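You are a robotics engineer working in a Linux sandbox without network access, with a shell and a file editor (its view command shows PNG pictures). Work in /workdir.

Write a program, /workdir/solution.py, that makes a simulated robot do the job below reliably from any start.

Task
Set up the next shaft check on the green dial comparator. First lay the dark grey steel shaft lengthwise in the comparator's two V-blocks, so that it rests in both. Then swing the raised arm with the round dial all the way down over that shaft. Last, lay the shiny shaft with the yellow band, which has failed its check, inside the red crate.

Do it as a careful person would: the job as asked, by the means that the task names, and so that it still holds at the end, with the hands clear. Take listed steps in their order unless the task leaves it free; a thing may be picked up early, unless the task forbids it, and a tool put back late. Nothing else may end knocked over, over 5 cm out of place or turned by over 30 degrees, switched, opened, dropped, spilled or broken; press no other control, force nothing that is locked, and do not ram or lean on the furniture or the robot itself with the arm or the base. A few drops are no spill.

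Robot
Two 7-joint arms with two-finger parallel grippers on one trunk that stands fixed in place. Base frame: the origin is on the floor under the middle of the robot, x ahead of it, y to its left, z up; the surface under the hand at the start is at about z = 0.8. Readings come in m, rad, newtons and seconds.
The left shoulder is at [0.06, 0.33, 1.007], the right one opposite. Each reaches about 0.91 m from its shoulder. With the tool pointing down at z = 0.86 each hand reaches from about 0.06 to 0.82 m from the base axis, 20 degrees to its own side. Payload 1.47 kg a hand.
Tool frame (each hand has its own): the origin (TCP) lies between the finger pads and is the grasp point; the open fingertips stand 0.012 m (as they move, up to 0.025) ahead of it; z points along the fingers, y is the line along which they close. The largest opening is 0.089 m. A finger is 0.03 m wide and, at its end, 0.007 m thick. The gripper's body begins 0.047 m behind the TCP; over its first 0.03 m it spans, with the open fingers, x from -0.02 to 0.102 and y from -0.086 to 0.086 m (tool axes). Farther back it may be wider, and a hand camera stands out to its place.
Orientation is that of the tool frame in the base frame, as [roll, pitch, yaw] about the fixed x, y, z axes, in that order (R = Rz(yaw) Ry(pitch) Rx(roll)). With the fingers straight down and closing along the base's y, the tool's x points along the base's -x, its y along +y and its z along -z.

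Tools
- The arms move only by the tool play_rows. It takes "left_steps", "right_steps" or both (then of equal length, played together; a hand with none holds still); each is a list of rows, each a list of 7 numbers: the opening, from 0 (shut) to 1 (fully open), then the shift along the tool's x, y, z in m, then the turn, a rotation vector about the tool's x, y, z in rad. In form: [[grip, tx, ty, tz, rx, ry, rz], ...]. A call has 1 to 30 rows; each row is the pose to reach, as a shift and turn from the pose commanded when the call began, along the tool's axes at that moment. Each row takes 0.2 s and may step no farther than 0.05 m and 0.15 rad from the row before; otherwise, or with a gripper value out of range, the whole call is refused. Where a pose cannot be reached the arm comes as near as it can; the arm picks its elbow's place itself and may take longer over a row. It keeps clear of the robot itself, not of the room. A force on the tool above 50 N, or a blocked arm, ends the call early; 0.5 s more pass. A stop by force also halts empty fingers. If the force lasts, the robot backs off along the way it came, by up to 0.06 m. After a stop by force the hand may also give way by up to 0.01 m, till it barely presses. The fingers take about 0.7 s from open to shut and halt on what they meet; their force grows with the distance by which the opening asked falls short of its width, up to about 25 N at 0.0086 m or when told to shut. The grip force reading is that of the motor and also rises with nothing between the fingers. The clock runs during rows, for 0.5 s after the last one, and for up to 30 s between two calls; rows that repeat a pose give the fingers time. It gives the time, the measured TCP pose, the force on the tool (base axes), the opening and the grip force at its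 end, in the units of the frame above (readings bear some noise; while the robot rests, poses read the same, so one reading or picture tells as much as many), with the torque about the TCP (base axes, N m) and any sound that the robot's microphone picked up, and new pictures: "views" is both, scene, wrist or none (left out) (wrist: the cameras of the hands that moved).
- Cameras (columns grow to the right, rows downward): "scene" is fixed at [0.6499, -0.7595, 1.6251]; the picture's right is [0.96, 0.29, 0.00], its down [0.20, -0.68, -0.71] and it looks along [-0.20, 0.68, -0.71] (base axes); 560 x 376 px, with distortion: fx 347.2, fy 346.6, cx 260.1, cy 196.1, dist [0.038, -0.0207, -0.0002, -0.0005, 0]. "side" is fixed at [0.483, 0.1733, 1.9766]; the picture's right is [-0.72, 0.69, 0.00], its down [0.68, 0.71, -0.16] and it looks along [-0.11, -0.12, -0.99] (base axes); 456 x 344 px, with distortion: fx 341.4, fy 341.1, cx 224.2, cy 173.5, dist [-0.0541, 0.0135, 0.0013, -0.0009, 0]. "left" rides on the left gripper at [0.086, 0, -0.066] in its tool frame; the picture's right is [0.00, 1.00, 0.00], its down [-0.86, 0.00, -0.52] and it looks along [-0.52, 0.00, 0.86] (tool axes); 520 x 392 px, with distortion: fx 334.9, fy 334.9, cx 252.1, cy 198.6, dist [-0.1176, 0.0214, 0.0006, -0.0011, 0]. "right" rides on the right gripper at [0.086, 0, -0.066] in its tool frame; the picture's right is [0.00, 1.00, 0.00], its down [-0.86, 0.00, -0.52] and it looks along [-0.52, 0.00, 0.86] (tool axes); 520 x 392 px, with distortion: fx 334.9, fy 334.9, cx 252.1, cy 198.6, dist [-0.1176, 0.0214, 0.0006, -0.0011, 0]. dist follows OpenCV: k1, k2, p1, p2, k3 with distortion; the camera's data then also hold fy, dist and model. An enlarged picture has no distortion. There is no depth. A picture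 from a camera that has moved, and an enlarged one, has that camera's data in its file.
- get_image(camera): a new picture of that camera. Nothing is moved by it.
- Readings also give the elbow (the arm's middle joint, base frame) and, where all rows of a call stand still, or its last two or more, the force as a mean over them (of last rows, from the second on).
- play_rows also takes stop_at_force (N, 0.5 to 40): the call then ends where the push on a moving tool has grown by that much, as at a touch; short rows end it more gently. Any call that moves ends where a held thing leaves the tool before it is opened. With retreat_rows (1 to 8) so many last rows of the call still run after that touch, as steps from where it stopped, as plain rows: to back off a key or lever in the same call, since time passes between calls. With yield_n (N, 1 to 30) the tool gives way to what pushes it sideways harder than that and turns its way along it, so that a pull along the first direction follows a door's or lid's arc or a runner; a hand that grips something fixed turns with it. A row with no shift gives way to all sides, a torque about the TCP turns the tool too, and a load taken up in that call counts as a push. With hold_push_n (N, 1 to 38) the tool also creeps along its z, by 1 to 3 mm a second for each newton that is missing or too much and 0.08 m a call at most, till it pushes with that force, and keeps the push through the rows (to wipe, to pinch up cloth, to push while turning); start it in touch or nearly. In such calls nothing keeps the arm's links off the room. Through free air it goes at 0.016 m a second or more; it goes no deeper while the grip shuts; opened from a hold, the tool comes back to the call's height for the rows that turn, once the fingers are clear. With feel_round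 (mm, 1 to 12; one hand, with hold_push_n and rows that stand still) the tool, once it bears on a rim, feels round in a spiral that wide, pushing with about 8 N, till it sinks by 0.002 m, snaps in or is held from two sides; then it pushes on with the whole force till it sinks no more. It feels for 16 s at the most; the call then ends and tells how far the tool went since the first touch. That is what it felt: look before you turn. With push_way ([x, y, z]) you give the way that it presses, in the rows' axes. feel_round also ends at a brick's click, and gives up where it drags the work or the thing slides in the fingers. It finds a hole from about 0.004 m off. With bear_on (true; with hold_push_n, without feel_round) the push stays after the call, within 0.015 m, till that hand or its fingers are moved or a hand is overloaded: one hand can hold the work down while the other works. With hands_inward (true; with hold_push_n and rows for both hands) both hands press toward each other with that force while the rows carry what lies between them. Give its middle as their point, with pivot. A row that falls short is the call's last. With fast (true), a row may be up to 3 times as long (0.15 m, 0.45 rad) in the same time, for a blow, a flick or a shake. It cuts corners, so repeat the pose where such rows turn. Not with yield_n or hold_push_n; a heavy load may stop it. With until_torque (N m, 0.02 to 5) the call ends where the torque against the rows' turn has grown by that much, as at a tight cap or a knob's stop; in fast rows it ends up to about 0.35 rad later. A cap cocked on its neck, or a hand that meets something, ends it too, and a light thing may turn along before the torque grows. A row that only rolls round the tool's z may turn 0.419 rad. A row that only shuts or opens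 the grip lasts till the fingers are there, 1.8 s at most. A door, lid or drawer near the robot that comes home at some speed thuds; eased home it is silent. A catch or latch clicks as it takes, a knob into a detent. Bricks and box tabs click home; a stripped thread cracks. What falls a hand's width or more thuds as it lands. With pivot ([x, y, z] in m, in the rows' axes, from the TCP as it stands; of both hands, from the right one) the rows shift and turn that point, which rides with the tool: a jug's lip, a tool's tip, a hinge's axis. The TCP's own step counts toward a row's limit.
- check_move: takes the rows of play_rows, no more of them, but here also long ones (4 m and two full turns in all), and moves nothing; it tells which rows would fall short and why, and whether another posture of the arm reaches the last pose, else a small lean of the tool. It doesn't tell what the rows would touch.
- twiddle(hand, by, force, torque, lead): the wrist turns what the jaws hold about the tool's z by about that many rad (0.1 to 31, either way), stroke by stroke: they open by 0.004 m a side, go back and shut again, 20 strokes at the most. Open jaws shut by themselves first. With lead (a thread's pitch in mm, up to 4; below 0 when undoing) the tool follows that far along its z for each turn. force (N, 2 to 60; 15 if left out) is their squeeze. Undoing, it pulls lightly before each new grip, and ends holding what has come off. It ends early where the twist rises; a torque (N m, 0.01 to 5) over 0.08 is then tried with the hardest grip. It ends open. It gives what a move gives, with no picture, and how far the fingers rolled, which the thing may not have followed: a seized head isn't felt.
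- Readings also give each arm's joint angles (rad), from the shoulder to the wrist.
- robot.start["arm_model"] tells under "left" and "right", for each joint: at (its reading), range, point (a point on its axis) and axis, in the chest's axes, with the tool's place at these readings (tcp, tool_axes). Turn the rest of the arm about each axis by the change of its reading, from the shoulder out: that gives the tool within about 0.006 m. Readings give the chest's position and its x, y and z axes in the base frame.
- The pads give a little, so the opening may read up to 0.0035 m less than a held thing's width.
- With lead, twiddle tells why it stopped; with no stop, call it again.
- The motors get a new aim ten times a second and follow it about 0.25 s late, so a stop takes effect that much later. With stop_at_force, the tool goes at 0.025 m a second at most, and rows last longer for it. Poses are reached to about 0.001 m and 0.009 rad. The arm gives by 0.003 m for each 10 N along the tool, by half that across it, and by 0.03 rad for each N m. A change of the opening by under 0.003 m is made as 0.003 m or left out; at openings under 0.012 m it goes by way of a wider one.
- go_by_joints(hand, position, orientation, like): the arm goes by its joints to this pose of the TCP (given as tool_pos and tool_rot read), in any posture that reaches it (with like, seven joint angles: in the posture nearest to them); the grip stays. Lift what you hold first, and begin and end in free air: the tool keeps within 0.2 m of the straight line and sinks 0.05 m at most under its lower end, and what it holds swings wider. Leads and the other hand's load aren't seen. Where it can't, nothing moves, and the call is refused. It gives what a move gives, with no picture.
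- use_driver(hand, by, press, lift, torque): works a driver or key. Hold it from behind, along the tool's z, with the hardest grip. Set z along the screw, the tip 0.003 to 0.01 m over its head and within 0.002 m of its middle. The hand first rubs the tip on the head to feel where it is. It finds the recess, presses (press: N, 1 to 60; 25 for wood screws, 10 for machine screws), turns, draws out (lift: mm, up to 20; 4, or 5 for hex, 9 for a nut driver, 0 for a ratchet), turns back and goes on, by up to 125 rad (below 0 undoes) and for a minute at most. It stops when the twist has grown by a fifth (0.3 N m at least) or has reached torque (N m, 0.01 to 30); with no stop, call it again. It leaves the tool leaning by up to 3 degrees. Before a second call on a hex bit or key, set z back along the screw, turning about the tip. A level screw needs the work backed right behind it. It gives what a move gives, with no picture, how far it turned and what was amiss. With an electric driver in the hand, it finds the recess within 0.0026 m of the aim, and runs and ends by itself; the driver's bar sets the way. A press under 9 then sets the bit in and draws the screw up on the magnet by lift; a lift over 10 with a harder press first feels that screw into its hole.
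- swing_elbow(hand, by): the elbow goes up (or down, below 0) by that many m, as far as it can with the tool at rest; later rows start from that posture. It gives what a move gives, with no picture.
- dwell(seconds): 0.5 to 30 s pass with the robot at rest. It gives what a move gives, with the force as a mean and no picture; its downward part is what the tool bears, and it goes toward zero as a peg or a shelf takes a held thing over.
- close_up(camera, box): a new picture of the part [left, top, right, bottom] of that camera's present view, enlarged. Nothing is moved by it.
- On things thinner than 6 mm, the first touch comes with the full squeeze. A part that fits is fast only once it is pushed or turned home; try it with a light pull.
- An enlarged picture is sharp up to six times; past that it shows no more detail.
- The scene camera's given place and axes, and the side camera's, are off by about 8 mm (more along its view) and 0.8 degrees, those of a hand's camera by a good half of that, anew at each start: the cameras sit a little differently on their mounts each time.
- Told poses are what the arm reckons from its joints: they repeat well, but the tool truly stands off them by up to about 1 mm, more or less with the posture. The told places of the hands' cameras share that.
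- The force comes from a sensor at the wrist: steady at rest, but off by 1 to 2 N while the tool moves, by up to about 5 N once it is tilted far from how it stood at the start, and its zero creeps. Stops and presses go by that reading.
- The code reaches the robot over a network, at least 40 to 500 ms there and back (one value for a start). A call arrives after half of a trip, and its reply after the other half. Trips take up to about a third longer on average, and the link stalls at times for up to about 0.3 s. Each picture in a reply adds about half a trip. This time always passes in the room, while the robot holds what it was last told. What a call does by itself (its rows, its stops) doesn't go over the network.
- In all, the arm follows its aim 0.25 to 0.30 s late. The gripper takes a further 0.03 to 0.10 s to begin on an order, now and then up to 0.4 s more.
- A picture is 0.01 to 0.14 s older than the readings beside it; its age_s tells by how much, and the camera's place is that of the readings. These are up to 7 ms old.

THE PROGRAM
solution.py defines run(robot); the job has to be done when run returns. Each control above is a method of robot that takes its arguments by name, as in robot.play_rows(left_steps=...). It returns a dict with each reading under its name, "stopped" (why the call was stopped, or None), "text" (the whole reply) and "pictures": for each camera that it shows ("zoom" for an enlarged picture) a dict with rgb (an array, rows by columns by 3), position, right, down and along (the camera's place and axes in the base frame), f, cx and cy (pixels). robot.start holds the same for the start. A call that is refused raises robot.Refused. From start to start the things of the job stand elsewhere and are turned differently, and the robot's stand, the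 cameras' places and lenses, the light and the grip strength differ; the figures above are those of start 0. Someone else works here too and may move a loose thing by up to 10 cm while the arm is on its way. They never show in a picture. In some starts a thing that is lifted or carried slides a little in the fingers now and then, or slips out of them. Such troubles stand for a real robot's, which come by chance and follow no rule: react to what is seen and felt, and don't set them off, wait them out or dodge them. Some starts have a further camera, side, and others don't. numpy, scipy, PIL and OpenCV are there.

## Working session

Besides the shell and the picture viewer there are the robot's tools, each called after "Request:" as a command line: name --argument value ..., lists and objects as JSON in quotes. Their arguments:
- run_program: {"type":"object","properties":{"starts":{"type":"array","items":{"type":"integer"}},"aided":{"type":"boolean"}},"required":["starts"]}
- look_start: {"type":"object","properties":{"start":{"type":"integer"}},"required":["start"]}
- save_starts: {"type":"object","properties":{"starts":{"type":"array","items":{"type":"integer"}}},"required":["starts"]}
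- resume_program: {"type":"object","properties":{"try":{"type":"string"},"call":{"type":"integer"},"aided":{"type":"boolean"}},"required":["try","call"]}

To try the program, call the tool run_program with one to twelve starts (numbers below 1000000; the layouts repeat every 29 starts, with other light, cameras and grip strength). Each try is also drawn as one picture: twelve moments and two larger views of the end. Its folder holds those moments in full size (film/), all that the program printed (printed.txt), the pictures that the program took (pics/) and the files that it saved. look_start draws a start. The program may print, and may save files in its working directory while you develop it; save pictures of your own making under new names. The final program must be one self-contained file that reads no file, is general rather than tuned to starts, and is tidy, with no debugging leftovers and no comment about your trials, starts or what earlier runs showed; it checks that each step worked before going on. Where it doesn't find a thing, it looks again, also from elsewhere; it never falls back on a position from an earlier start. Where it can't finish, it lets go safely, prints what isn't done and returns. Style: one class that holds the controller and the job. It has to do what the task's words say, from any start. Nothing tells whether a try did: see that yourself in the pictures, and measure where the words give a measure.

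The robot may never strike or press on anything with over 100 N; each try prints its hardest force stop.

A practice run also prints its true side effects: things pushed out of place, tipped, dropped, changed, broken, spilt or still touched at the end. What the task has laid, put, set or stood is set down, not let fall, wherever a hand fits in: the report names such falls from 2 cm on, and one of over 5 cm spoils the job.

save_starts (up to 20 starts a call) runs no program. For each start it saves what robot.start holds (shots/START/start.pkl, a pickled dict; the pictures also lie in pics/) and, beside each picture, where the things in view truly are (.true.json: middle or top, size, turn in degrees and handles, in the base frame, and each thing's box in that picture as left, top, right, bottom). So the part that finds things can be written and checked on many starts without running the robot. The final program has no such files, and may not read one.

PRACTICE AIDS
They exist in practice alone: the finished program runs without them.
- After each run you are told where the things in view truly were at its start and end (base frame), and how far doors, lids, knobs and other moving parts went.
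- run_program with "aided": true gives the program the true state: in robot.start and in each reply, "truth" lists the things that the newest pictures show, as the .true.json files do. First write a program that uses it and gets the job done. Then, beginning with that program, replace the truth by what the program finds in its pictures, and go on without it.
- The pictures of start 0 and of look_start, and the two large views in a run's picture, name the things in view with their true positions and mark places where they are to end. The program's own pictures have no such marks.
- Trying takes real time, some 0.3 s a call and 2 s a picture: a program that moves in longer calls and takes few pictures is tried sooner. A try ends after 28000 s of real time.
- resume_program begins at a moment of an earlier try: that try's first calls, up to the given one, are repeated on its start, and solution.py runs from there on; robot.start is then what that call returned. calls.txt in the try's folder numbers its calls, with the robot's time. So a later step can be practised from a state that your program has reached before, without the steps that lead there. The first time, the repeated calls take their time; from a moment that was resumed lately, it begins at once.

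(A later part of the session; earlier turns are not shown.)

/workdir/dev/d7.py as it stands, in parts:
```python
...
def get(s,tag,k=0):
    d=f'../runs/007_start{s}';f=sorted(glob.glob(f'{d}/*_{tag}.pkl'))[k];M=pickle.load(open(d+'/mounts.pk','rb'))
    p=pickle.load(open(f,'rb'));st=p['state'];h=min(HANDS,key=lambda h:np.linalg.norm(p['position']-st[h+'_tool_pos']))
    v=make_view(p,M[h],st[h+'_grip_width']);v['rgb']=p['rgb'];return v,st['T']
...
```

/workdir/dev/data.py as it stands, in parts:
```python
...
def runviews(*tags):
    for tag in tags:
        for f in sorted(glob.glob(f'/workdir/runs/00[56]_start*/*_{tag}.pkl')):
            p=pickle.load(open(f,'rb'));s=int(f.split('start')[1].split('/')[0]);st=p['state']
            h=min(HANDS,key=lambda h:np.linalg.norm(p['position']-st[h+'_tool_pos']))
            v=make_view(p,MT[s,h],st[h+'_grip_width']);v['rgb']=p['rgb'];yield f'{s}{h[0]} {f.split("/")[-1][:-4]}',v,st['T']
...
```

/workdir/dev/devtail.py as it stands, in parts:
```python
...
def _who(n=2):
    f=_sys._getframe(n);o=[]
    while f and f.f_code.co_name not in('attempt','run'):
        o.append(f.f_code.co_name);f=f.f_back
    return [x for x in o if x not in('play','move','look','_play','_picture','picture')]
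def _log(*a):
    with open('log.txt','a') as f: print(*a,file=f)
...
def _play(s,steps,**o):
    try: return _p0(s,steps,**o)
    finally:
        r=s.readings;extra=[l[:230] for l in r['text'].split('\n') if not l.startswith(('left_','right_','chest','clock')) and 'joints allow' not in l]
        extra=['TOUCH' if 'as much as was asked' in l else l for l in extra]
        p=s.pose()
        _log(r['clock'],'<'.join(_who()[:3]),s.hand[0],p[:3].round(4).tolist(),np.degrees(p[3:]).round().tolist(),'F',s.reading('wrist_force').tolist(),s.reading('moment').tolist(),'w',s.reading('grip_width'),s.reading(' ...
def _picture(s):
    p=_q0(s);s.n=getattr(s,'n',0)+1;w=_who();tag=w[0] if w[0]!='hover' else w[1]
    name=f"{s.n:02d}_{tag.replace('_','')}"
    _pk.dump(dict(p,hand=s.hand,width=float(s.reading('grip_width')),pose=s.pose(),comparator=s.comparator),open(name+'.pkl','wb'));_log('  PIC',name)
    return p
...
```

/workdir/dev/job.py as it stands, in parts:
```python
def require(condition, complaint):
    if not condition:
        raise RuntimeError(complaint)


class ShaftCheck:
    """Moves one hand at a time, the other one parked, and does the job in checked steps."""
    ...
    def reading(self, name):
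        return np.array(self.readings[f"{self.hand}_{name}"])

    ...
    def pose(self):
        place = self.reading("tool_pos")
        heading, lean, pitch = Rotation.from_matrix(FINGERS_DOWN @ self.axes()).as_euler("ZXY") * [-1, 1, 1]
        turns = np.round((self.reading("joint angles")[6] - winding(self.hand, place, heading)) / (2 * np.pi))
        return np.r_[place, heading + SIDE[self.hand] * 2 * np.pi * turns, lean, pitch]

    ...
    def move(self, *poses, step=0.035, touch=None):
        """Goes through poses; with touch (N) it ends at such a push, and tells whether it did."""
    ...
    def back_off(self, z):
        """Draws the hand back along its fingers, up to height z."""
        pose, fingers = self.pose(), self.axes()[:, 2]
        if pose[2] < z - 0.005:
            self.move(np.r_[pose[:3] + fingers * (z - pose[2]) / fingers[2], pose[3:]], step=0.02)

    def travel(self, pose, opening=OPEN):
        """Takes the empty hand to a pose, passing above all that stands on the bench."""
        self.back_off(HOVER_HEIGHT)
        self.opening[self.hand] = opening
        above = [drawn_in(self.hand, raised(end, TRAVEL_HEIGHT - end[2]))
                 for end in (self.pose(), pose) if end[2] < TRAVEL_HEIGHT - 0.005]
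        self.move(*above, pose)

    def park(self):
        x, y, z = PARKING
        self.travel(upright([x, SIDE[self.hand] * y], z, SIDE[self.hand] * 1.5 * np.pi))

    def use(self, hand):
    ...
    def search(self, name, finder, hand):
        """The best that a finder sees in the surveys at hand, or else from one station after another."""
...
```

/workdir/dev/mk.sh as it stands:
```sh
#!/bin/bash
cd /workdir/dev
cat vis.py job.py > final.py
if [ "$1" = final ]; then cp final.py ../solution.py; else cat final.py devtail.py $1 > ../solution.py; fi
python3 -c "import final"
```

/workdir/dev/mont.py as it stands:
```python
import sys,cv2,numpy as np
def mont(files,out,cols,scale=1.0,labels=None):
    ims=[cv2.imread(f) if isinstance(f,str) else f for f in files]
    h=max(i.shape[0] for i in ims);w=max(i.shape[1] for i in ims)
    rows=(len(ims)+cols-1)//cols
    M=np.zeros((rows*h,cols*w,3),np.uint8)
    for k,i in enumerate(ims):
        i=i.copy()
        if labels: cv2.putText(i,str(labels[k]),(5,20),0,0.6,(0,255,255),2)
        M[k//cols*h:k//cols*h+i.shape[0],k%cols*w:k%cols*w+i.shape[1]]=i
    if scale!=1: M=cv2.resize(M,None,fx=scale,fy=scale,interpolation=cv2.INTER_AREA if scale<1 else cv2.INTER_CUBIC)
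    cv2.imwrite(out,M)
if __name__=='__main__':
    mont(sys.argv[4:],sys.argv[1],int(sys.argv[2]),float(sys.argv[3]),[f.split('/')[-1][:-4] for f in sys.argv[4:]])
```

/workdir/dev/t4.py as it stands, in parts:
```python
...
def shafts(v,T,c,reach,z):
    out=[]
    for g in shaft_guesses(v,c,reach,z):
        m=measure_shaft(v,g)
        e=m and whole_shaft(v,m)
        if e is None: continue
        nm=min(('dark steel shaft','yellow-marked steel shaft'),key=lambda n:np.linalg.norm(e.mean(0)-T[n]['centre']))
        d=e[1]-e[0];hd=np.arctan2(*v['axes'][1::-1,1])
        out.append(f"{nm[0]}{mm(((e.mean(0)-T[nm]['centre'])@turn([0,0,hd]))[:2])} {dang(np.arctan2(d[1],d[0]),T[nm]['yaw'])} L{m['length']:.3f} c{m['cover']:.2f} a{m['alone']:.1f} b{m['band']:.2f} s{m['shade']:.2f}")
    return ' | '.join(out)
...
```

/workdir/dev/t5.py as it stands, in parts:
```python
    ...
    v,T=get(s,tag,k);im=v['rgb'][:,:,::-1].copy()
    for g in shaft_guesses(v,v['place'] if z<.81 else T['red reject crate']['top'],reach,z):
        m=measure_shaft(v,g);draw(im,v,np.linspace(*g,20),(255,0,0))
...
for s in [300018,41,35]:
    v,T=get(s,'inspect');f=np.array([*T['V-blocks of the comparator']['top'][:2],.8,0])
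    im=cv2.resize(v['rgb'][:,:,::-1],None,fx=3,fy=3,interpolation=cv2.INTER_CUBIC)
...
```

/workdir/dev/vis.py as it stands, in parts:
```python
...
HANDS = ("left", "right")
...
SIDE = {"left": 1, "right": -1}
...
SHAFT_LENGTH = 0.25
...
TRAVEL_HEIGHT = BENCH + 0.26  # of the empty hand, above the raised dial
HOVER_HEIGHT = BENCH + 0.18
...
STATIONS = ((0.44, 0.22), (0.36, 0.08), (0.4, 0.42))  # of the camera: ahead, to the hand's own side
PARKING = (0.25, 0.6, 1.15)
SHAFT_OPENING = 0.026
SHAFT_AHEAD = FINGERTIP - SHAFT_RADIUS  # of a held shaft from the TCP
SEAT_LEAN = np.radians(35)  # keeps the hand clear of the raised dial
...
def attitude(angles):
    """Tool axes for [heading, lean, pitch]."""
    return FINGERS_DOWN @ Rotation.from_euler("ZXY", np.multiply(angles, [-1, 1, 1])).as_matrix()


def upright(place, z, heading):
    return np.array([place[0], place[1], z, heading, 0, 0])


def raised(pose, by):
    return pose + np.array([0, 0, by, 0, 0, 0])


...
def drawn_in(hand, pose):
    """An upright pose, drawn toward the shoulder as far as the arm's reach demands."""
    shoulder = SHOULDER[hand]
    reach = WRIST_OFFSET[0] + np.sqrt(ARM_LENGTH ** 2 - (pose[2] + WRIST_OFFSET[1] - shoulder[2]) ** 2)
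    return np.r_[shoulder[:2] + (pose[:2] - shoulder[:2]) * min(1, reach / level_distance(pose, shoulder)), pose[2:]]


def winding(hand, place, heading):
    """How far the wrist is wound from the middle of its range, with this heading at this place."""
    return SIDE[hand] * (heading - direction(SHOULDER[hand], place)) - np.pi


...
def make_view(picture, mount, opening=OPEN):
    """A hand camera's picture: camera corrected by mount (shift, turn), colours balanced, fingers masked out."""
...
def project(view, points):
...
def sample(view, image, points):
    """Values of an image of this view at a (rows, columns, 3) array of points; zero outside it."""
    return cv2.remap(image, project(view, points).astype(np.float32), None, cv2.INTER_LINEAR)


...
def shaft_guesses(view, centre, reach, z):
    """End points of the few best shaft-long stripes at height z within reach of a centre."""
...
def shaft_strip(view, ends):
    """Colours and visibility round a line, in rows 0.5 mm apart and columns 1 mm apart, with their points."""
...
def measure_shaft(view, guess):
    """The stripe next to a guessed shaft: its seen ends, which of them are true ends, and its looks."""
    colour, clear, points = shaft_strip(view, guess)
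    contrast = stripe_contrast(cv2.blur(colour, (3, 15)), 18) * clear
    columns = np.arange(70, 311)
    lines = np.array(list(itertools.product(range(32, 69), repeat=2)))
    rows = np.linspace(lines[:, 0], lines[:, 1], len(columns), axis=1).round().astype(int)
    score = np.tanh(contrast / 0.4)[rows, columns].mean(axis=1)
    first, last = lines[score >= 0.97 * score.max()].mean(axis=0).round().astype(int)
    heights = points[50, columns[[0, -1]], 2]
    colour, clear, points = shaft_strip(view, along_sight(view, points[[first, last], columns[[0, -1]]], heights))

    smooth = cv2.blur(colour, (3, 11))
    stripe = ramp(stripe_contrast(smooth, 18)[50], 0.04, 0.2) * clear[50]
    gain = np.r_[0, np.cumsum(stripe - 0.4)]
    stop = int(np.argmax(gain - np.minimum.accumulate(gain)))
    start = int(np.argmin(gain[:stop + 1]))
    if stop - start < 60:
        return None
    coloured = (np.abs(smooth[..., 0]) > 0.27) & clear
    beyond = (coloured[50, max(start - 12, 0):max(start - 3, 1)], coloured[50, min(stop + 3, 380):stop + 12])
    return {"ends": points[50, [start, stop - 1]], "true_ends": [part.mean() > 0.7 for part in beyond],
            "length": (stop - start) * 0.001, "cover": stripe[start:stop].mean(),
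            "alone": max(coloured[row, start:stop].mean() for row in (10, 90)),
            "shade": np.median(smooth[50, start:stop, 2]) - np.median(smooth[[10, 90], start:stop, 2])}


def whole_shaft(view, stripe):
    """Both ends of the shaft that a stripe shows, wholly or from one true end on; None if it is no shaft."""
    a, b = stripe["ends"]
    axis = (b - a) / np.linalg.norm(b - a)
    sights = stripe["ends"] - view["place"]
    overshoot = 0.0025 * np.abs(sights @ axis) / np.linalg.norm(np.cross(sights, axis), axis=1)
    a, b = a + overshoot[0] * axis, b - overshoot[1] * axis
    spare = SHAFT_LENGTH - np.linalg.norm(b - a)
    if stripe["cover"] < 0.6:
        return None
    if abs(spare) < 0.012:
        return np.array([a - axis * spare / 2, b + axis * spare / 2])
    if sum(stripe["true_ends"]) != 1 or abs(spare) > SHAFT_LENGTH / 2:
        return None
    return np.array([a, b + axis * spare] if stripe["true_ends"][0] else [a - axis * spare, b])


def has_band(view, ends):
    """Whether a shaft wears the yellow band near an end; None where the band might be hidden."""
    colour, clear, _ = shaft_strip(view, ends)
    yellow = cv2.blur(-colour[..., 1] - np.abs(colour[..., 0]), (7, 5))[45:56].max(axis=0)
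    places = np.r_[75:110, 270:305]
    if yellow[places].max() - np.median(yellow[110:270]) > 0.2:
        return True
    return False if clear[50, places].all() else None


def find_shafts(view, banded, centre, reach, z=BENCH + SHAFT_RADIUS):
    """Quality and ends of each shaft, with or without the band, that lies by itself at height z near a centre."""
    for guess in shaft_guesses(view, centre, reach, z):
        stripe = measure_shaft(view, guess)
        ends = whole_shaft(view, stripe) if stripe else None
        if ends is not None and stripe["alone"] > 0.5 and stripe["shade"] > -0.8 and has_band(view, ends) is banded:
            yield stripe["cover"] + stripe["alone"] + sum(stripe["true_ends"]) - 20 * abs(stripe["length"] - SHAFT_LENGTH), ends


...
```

View /workdir/dev/o.png

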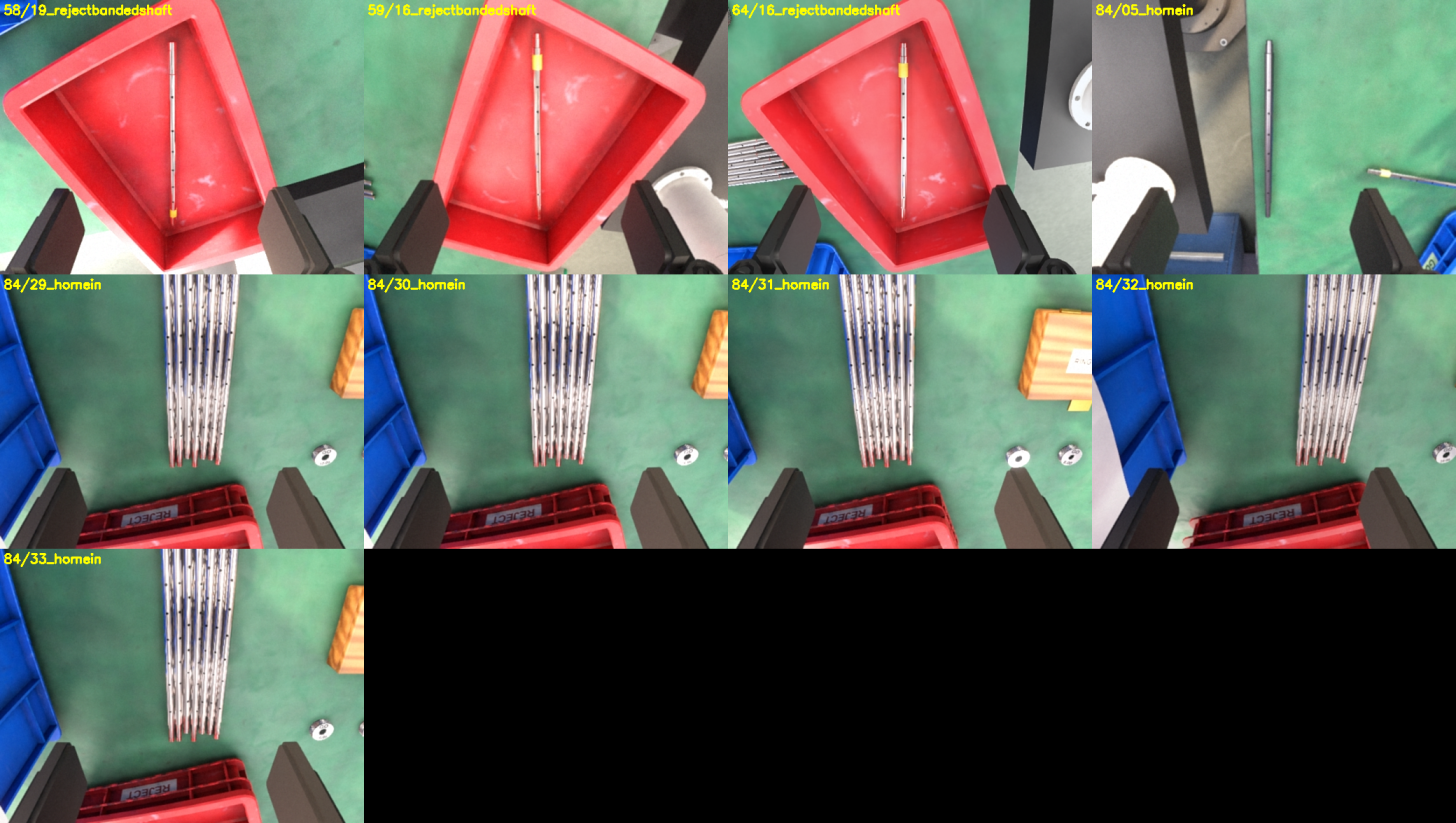

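```bash
cd /workdir; grep -h "out of reach" runs/008_*/log.txt | cut -c1-100 | head -20; sed -n 45,56p runs/008_start84/log.txt | cut -c1-150; tail -22 runs/008_start84/log.txt | cut -c1-200; head -3 runs/008_start84/calls.txt | cut -c1-300; python3 - <<'E'
import pickle,glob
for f in sorted(glob.glob('runs/007_start35/*.pkl')):
    p=pickle.load(open(f,'rb'))['state'];print(f[-16:],p['left_joint angles'],p['left_elbow'],p['right_joint angles'],p['right_elbow'])
p=pickle.load(open('shots/0/start.pkl','rb'));print(p['text'][:1500])
E
```

```text
146.2 travel<hover<home_in r [0.5234, -0.188, 1.1009] [-188.0, -2.0, 11.0] F [-0.2, -0.1, 0.0] [0.02
180.1 travel<look_down_from<survey r [0.348, -0.3794, 1.169] [-270.0, 0.0, 16.0] F [-0.7, 0.1, 0.5] 
213.3 travel<look_down_from<survey r [0.3499, -0.381, 1.1684] [-270.0, 0.0, 16.0] F [-0.2, 0.2, 0.3]
246.5 travel<look_down_from<survey r [0.3494, -0.3814, 1.1689] [-270.0, 0.0, 16.0] F [-0.5, 0.3, 0.5
278.2 travel<look_down_from<survey r [0.3491, -0.3807, 1.1699] [-270.0, 0.0, 16.0] F [-0.6, -0.1, 0.
108.0 travel<look_down_from<survey l [0.4007, 0.2207, 1.1885] [180.0, 1.0, 31.0] F [0.3, -0.1, -0.4] [-0.01, -0.01, 0.01] w 0.0887 0.1
  PIC 11_survey
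111.3 travel<look_down_from<survey l [0.4401, 0.2599, 1.1886] [90.0, 0.0, 31.0] F [-0.3, 0.1, -0.1] [-0.04, -0.05, 0.04] w 0.0887 0.1
  PIC 12_survey
137.0 travel<park<use l [0.2957, 0.5179, 1.1592] [226.0, 0.0, 7.0] F [-0.2, 0.2, -0.2] [-0.03, -0.05, -0.01] w 0.0887 0.0
139.0 travel<park<use l [0.2499, 0.6, 1.1506] [270.0, -0.0, -0.0] F [0.0, -0.1, 0.5] [0.01, -0.02, 0.01] w 0.0887 0.1
143.5 travel<look_down_from<pass_on r [0.3532, -0.0001, 1.1873] [-180.0, -0.0, 31.0] F [-0.3, -0.4, -0.2] [0.07, -0.05, 0.03] w 0.0887 0.0
  PIC 13_passon
146.2 travel<hover<home_in r [0.5234, -0.188, 1.1009] [-188.0, -2.0, 11.0] F [-0.2, -0.1, 0.0] [0.02, -0.04, 0.0] w 0.0887 0.1 right hand out of reach
FAIL the hand fell short of its goal
149.8 travel<park<use r [0.2489, -0.599, 1.1508] [-270.0, -0.0, -0.0] F [-0.5, -0.1, 0.6] [0.01, -0.08, -0.01] w 0.0887 0.1
153.2 travel<look_down_from<survey l [0.44, 0.1798, 1.188] [270.0, -0.0, 31.0] F [0.1, -1.0, -0.1] [0.14, 0.01, -0.01] w 0.0887 0.0
273.7 travel<park<use l [0.2956, 0.5182, 1.1594] [227.0, 0.0, 7.0] F [0.5, -0.1, -0.1] [0.0, 0.05, 0.01] w 0.0887 0.2
275.7 travel<park<use l [0.2498, 0.6001, 1.1508] [270.0, -0.0, -0.0] F [-0.1, -0.1, -0.1] [0.02, -0.03, 0.0] w 0.0887 0.2
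278.2 travel<look_down_from<survey r [0.3491, -0.3807, 1.1699] [-270.0, 0.0, 16.0] F [-0.6, -0.1, 0.2] [0.03, -0.1, 0.01] w 0.0887 0.1 right hand out of reach, approached as far as the arm can: row 8 
FAIL the hand fell short of its goal
280.5 travel<park<use r [0.2507, -0.6, 1.1503] [-270.0, 0.0, 0.0] F [-0.5, 0.3, 0.3] [-0.03, -0.1, 0.0] w 0.0887 0.1
283.8 travel<look_down_from<survey l [0.4422, 0.181, 1.1884] [270.0, -0.0, 31.0] F [0.1, -0.2, -0.2] [0.05, -0.01, 0.0] w 0.0887 0.0
  PIC 26_survey
287.1 travel<look_down_from<survey l [0.3999, 0.2203, 1.1887] [180.0, 0.0, 31.0] F [0.2, 0.0, -0.7] [-0.01, -0.05, 0.0] w 0.0887 0.0
  PIC 27_survey
290.5 travel<look_down_from<survey l [0.4401, 0.2595, 1.1898] [90.0, 0.0, 31.0] F [0.5, -0.6, -0.2] [0.04, 0.04, -0.03] w 0.0887 0.1
  PIC 28_survey
306.2 travel<hover<home_in l [0.7132, 0.3467, 0.9771] [179.0, 0.0, -0.0] F [0.2, -0.1, -0.2] [0.0, 0.0, -0.01] w 0.0887 0.0
  PIC 29_homein
309.4 travel<hover<home_in l [0.7154, 0.3465, 0.9809] [179.0, 0.0, -0.0] F [-0.4, -0.2, 0.0] [0.03, -0.09, 0.0] w 0.0887 0.1
  PIC 30_homein
312.4 travel<hover<home_in l [0.7145, 0.3001, 0.9807] [180.0, -0.0, 0.0] F [0.0, -0.3, 0.4] [0.04, -0.03, -0.01] w 0.0887 0.0
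  PIC 31_homein
315.9 travel<hover<home_in l [0.712, 0.3935, 0.9793] [179.0, -0.0, 0.0] F [0.4, -0.4, -0.3] [0.05, 0.02, -0.01] w 0.0887 0.2
  PIC 32_homein
319.1 travel<hover<home_in l [0.7153, 0.3461, 0.9806] [179.0, -0.0, 0.0] F [0.0, 0.3, 0.5] [-0.06, -0.03, 0.0] w 0.0887 0.1
  PIC 33_homein
324.1 travel<park<withdraw l [0.2479, 0.5974, 1.1497] [270.0, -0.0, -0.0] F [0.0, -0.5, -0.3] [0.08, -0.04, -0.01] w 0.0887 0.1
1 5.0 s play_rows
2 8.7 s play_rows
3 12.7 s play_rows
t35/01_round.pkl [0.056, -0.309, -0.283, 1.787, 0.449, 1.752, -1.719] [0.02, 0.347, 1.301] [0.15, -0.681, -0.674, 1.922, -0.412, 1.768, -0.496] [-0.0863, -0.3852, 1.26]
t35/02_round.pkl [-0.461, -0.979, 0.347, 2.278, 0.4, 1.276, -0.194] [-0.1249, 0.2179, 1.2108] [0.15, -0.681, -0.672, 1.923, -0.412, 1.768, -0.496] [-0.0863, -0.3852, 1.26]
t35/03_round.pkl [-1.356, -0.979, 1.004, 1.593, 0.328, 1.874, 1.213] [0.0551, 0.098, 1.1939] [0.15, -0.681, -0.672, 1.923, -0.412, 1.768, -0.496] [-0.0863, -0.3852, 1.26]
t35/04_round.pkl [-1.342, -0.475, 0.267, 1.941, 0.117, 1.663, 0.48] [0.0529, 0.2399, 1.2911] [1.052, -0.459, -0.84, 1.782, 0.182, 1.534, -1.321] [0.045, -0.4351, 1.2852]
t35/05_round.pkl [-1.342, -0.475, 0.267, 1.941, 0.117, 1.663, 0.48] [0.0529, 0.2399, 1.2911] [0.284, -0.696, 0.127, 2.196, -0.131, 1.145, 0.433] [-0.0839, -0.365, 1.265]
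t35/06_round.pkl [-1.342, -0.475, 0.267, 1.941, 0.115, 1.663, 0.48] [0.0529, 0.2399, 1.2911] [-0.026, 0.192, 0.85, 1.26, -0.581, 2.105, 2.204] [0.1511, -0.2928, 1.2881]
5/07_inspect.pkl [-1.342, -0.475, 0.267, 1.941, 0.115, 1.663, 0.48] [0.0529, 0.2399, 1.2911] [-0.318, -0.147, 0.541, 1.967, 0.024, 1.103, 1.785] [0.0697, -0.305, 1.303]
t35/08_hover.pkl [-1.342, -0.475, 0.267, 1.941, 0.115, 1.663, 0.48] [0.0529, 0.2399, 1.2911] [-0.398, -0.161, 0.283, 2.293, 0.059, 1.0, 1.25] [0.0681, -0.3181, 1.3042]
art35/09_low.pkl [-1.342, -0.475, 0.267, 1.941, 0.115, 1.663, 0.48] [0.0529, 0.2399, 1.2911] [-0.319, -0.024, 0.387, 2.471, 0.017, 0.696, 1.445] [0.1061, -0.3239, 1.3011]
rt35/10_shut.pkl [-1.342, -0.475, 0.267, 1.941, 0.115, 1.663, 0.48] [0.0529, 0.2399, 1.2911] [-0.318, 0.019, 0.384, 2.48, -0.009, 0.649, 1.47] [0.117, -0.328, 1.299]
rt35/11_held.pkl [-1.342, -0.475, 0.267, 1.941, 0.115, 1.663, 0.48] [0.0529, 0.2399, 1.2911] [-0.304, -0.208, 0.354, 2.36, 0.091, 0.976, 1.393] [0.0542, -0.309, 1.304]
t35/12_overV.pkl [-1.342, -0.475, 0.267, 1.941, 0.115, 1.663, 0.48] [0.0529, 0.2399, 1.2911] [-1.564, -0.227, 1.946, 2.388, -0.365, 0.119, 2.367] [0.1079, -0.2451, 1.2879]
5/13_inspect.pkl [-1.34, -0.475, 0.267, 1.941, 0.115, 1.663, 0.48] [0.053, 0.2401, 1.2909] [-0.264, -0.147, 0.485, 1.972, 0.028, 1.096, 1.78] [0.0699, -0.307, 1.3039]
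5/14_inspect.pkl [-1.34, -0.475, 0.265, 1.941, 0.115, 1.663, 0.48] [0.053, 0.2398, 1.2909] [2.492, 0.206, -2.313, 1.979, 0.127, 1.096, 1.714] [0.0631, -0.2841, 1.3009]
t35/15_hover.pkl [0.52, 0.49, 0.92, 1.677, -0.415, 1.18, -0.15] [0.1832, 0.211, 1.2501] [1.611, 0.503, -2.751, 1.937, 0.188, 1.674, 0.407] [0.0759, -0.2309, 1.2871]
art35/16_low.pkl [0.347, 0.433, 0.923, 2.072, -0.456, 0.855, -0.161] [0.188, 0.2389, 1.2599] [1.611, 0.503, -2.751, 1.937, 0.188, 1.674, 0.407] [0.0759, -0.2309, 1.2871]
rt35/17_shut.pkl [0.372, 0.461, 0.892, 2.079, -0.487, 0.824, -0.131] [0.1942, 0.2341, 1.2552] [1.611, 0.503, -2.751, 1.937, 0.188, 1.674, 0.407] [0.0759, -0.2309, 1.2871]
rt35/18_held.pkl [0.236, 0.253, 1.045, 1.984, -0.251, 1.04, -0.298] [0.1451, 0.2633, 1.2839] [1.611, 0.503, -2.751, 1.937, 0.188, 1.674, 0.407] [0.0759, -0.2309, 1.2871]
t35/19_nearK.pkl [-0.293, -0.307, 0.44, 2.372, 0.147, 1.051, -0.798] [0.0248, 0.296, 1.301] [1.611, 0.503, -2.751, 1.937, 0.188, 1.674, 0.407] [0.0759, -0.2309, 1.2871]
t35/20_overK.pkl [-0.346, -0.534, 0.304, 2.621, 0.173, 1.044, -1.025] [-0.034, 0.2789, 1.285] [1.611, 0.503, -2.749, 1.937, 0.188, 1.674, 0.407] [0.0759, -0.2309, 1.2871]
art35/21_end.pkl [-0.311, -0.407, 0.365, 2.087, 0.141, 1.438, -0.846] [-0.002, 0.2901, 1.295] [1.609, 0.503, -2.749, 1.937, 0.188, 1.674, 0.407] [0.0759, -0.2309, 1.2871]
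clock: 0.0
left_tool_pos: [0.3183, 0.0364, 1.1712]
left_tool_rot: [3.141, 0.0, -3.141]
left_wrist_force: [0.0, 0.0, 0.0]
left_moment: [0.0, 0.0, 0.0]
left_grip_width: 0.0889
left_gripper_force: 0.0
left_joint angles: [0.682, -0.237, 0.136, 1.698, 0.031, 1.677, -2.323]
left_elbow: [0.0411, 0.3359, 1.3039]
right_tool_pos: [0.3443, -0.3087, 1.1282]
right_tool_rot: [3.14, 0.002, -3.142]
right_wrist_force: [0.0, 0.0, 0.0]
right_moment: [0.0, 0.0, 0.0]
right_grip_width: 0.0889
right_gripper_force: 0.1
right_joint angles: [1.244, -0.908, -0.611, 2.089, -0.487, 1.826, -2.44]
right_elbow: [0.0231, -0.5332, 1.2211]
chest position: [-0.0001, 0.0001, 1.0071]
chest axes: [[1.0, -0.0002, 0.0], [0.0002, 1.0, 0.0], [0.0, 0.0, 1.0]]
```

```bash
cd /workdir/dev; cat > ds.py <<'E'
from vis import *
import pickle,glob,json,os,sys,time,re
from mont import mont
np.set_printoptions(suppress=True,linewidth=200,precision=3)
DK,YL,KR,VB='dark steel shaft','yellow-marked steel shaft','red reject crate','V-blocks of the comparator'
def truth(s):
    T={}
    for f in glob.glob(f'/workdir/shots/{s%29}/pics/*.true.json'):
        for t in json.load(open(f))['things']: T[t['name']]=t
    return T
def load(f):
    p=pickle.load(open(f,'rb'));M=pickle.load(open(os.path.dirname(f)+'/mounts.pk','rb'))
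    if 'state' in p:
        st=p['state'];p['hand']=h=min(HANDS,key=lambda h:np.linalg.norm(p['position']-st[h+'_tool_pos']));p['width']=st[h+'_grip_width']
    v=make_view(p,M[p['hand']],p['width']);v['rgb']=p['rgb'];v['p']=p
    v['start']=int(re.search(r'start(\d+)',f).group(1));v['name']=f.split('/')[-2].replace('_start','s')+'/'+f.split('/')[-1][:-4]
    return v
def files(*pats): return [f for a in pats for f in sorted(glob.glob('/workdir/runs/'+a+'.pkl'))]
def draw(im,v,P,col,k=1):
    cv2.polylines(im,[((project(v,P)*k+(k-1)/2)*16).astype(np.int32)],False,col,1,cv2.LINE_AA,4)
def fmt(m): return ' '.join(f"{k}={np.round(np.array(x,float),3).tolist()}" for k,x in m.items() if k!='ends') if m else None
E
cat > t6.py <<'E'
from ds import *
ims=[]
for f in files('008*/*reject*','007*/*_end'):
    v=load(f);K=truth(v['start'])[KR]['top']
    for g in shaft_guesses(v,K,.05,.819)[:1]:
        m=measure_shaft(v,g);e=m and whole_shaft(v,m);print(v['name'],fmt(m),e is not None and has_band(v,e))
        pts=shaft_strip(v,g)[2];ims.append(sample(v,v['rgb'],pts)[:,:,::-1])
for f in files('008_start84/2[678]*'):
    v=load(f)
    for g in shaft_guesses(v,v['place'],.36,.805):
        m=measure_shaft(v,g);e=m and whole_shaft(v,m)
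        if e is not None: print(v['name'],e.mean(0),fmt(m),has_band(v,e));ims.append(sample(v,v['rgb'],shaft_strip(v,e)[2])[:,:,::-1])
mont(ims,'o.png',3,1.3)
E
python3 t6.py
```

```text
008s58/19_rejectbandedshaft true_ends=[1.0, 1.0] length=0.237 cover=1.0 alone=1.0 shade=-0.105 False
008s59/16_rejectbandedshaft true_ends=[1.0, 1.0] length=0.234 cover=0.999 alone=1.0 shade=-0.068 False
008s64/16_rejectbandedshaft true_ends=[1.0, 1.0] length=0.242 cover=0.999 alone=1.0 shade=-0.056 False
007s10/21_end true_ends=[1.0, 1.0] length=0.232 cover=0.997 alone=1.0 shade=-0.251 False
007s1005/21_end true_ends=[1.0, 1.0] length=0.236 cover=0.986 alone=1.0 shade=-0.07 False
007s300018/21_end true_ends=[1.0, 1.0] length=0.236 cover=0.999 alone=1.0 shade=-0.113 False
007s35/21_end true_ends=[1.0, 1.0] length=0.225 cover=0.995 alone=1.0 shade=-0.295 False
007s41/21_end true_ends=[1.0, 1.0] length=0.243 cover=0.987 alone=1.0 shade=-0.151 True
008s84/26_survey [0.697 0.349 0.805] true_ends=[0.0, 1.0] length=0.172 cover=0.793 alone=1.0 shade=-0.017 True
008s84/28_survey [0.688 0.153 0.805] true_ends=[1.0, 0.0] length=0.139 cover=0.87 alone=1.0 shade=-0.201 False
```

View /workdir/dev/o.png

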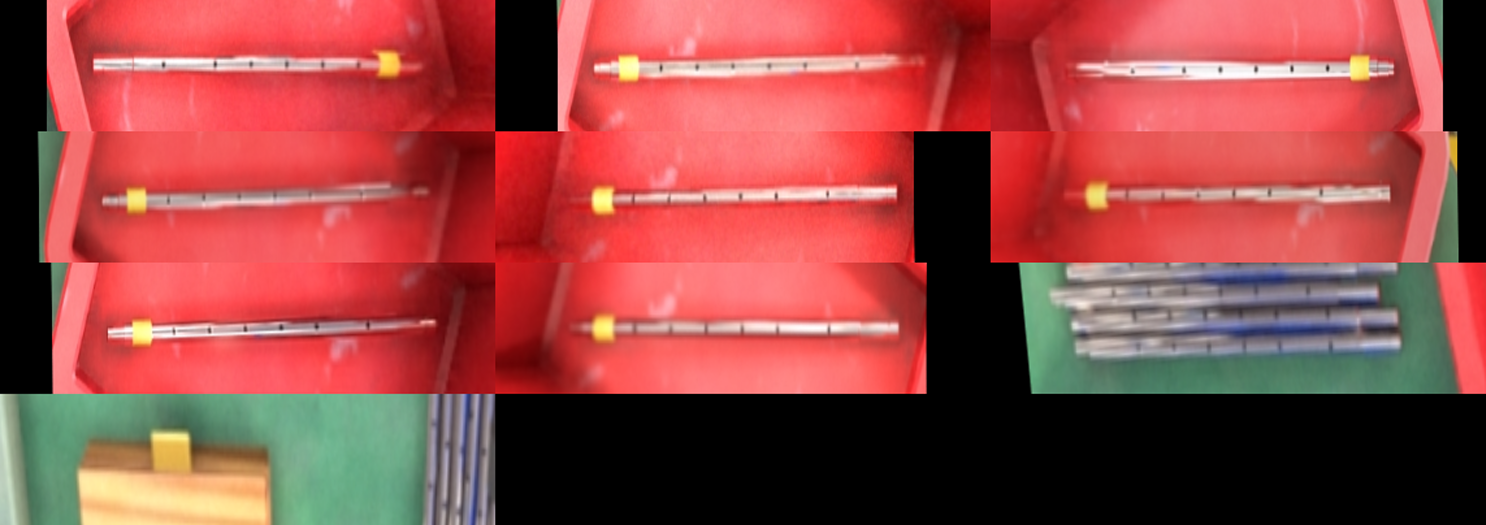

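```bash
cd /workdir/dev; cat > ed.py <<'E'
def rep(f,*pairs):
    s=open(f).read()
    for a,b in zip(pairs[::2],pairs[1::2]):
        assert s.count(a)==1,(s.count(a),a)
        s=s.replace(a,b)
    open(f,'w').write(s)
E
python3 - <<'E'
from ed import rep
rep('vis.py',
'''            "alone": max(coloured[row, start:stop].mean() for row in (10, 90)),
''','''            "alone": min(coloured[rows, start:stop].mean(axis=1).max() for rows in ([20, 30], [70, 80])),
            "tint": np.median(smooth[50, start:stop, 0]),
''',
'''    if stripe["cover"] < 0.6:
        return None
''','''    if stripe["cover"] < 0.6 or stripe["alone"] < 0.25 or abs(stripe["tint"]) > 0.25 or stripe["shade"] < -0.8:
        return None
''',
'''    if sum(stripe["true_ends"]) != 1 or abs(spare) > SHAFT_LENGTH / 2:
        return None
    return np.array([a, b + axis * spare] if stripe["true_ends"][0] else [a - axis * spare, b])
''','''    trusted = stripe["true_ends"]
    if all(trusted) and 0 < spare < 0.035:  # a tip that is seen at a slant mirrors what is behind it
        trusted = overshoot < overshoot[::-1]
    if sum(trusted) != 1 or abs(spare) > 0.1:
        return None
    return np.array([a, b + axis * spare] if trusted[0] else [a - axis * spare, b])
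''',
'''    if yellow[places].max() - np.median(yellow[110:270]) > 0.2:''','''    if yellow[places].max() > 0.2 + max(0, np.median(yellow[110:270])):''',
'''        if ends is not None and stripe["alone"] > 0.5 and stripe["shade"] > -0.8 and has_band(view, ends) is banded:
            yield stripe["cover"] + stripe["alone"] + sum(stripe["true_ends"]) - 20 * abs(stripe["length"] - SHAFT_LENGTH), ends
''','''        if ends is not None and has_band(view, ends) is banded:
            yield stripe["cover"] + stripe["alone"] - 20 * abs(stripe["length"] - SHAFT_LENGTH), ends
''',
'''PARKING = (0.25, 0.6, 1.15)
''','''PARKING = (0.25, 0.6, 1.15)
PARKING_JOINTS = [-1.0, -0.45, 0.0, 1.95, 0.0, 1.65, 0.6]
''')
rep('job.py',
'''        turns = np.round((self.reading("joint angles")[6] - winding(self.hand, place, heading)) / (2 * np.pi))
''','''        wound = self.reading("joint angles")[6]
        turns = np.round((wound - winding(self.hand, place, heading)) / (2 * np.pi))
''',
'''        self.back_off(HOVER_HEIGHT)
        self.opening[self.hand] = opening
''','''        if np.abs(self.reading("joint angles")[[0, 2, 4]]).max() > 2:
            self.park()
        self.back_off(HOVER_HEIGHT)
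        self.opening[self.hand] = opening
''',
'''        x, y, z = PARKING
        self.travel(upright([x, SIDE[self.hand] * y], z, SIDE[self.hand] * 1.5 * np.pi))
''','''        """Takes the empty hand aside, into a posture in which no joint is near its end."""
        self.back_off(HOVER_HEIGHT)
        pose, side = self.pose(), SIDE[self.hand]
        if pose[2] < TRAVEL_HEIGHT + 0.03:
            self.move(drawn_in(self.hand, raised(pose, TRAVEL_HEIGHT + 0.05 - pose[2])))
        x, y, z = PARKING
        self.readings.update(self.robot.go_by_joints(hand=self.hand, position=[x, side * y, z],
                                                     orientation=[np.pi, 0, side * np.pi / 2], like=PARKING_JOINTS))
        require(not self.readings["stopped"], "the hand was stopped on its way aside")
''')
rep('devtail.py',"'F',s.reading('wrist_force').tolist(),s.reading('moment').tolist()","'q',s.reading('joint angles').round(1).tolist(),'F',s.reading('wrist_force').tolist()",
"def _picture(s):","""_k0=ShaftCheck.park
def _park(s):
    _k0(s);r=s.readings;_log(r['clock'],'PARK',_who()[0],s.hand,s.pose().round(2).tolist(),s.reading('joint angles').round(1).tolist(),*[l[:230] for l in r['text'].split('\\n') if not l.startswith(('left_','right_','chest','clock'))])
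ShaftCheck.park=_park
def _picture(s):""")
E
./mk.sh; python3 -c "
from final import *
print(attitude([1.5*np.pi,0,0]).round(2),Rotation.from_euler('xyz',[np.pi,0,np.pi/2]).as_matrix().round(2))"; python3 t6.py
```

```text
[[ 0.  1.  0.]
 [ 1. -0.  0.]
 [ 0.  0. -1.]] [[ 0.  1.  0.]
 [ 1. -0. -0.]
 [ 0.  0. -1.]]
008s58/19_rejectbandedshaft true_ends=[1.0, 1.0] length=0.237 cover=1.0 alone=1.0 tint=0.155 shade=-0.105 True
008s59/16_rejectbandedshaft true_ends=[1.0, 1.0] length=0.234 cover=0.999 alone=1.0 tint=0.121 shade=-0.068 True
008s64/16_rejectbandedshaft true_ends=[1.0, 1.0] length=0.242 cover=0.999 alone=1.0 tint=0.098 shade=-0.056 True
007s10/21_end true_ends=[1.0, 1.0] length=0.232 cover=0.997 alone=1.0 tint=0.225 shade=-0.251 True
007s1005/21_end true_ends=[1.0, 1.0] length=0.236 cover=0.986 alone=1.0 tint=0.299 shade=-0.07 False
007s300018/21_end true_ends=[1.0, 1.0] length=0.236 cover=0.999 alone=1.0 tint=0.328 shade=-0.113 False
007s35/21_end true_ends=[1.0, 1.0] length=0.225 cover=0.995 alone=1.0 tint=0.226 shade=-0.295 True
007s41/21_end true_ends=[1.0, 1.0] length=0.243 cover=0.987 alone=1.0 tint=0.31 shade=-0.151 False
```

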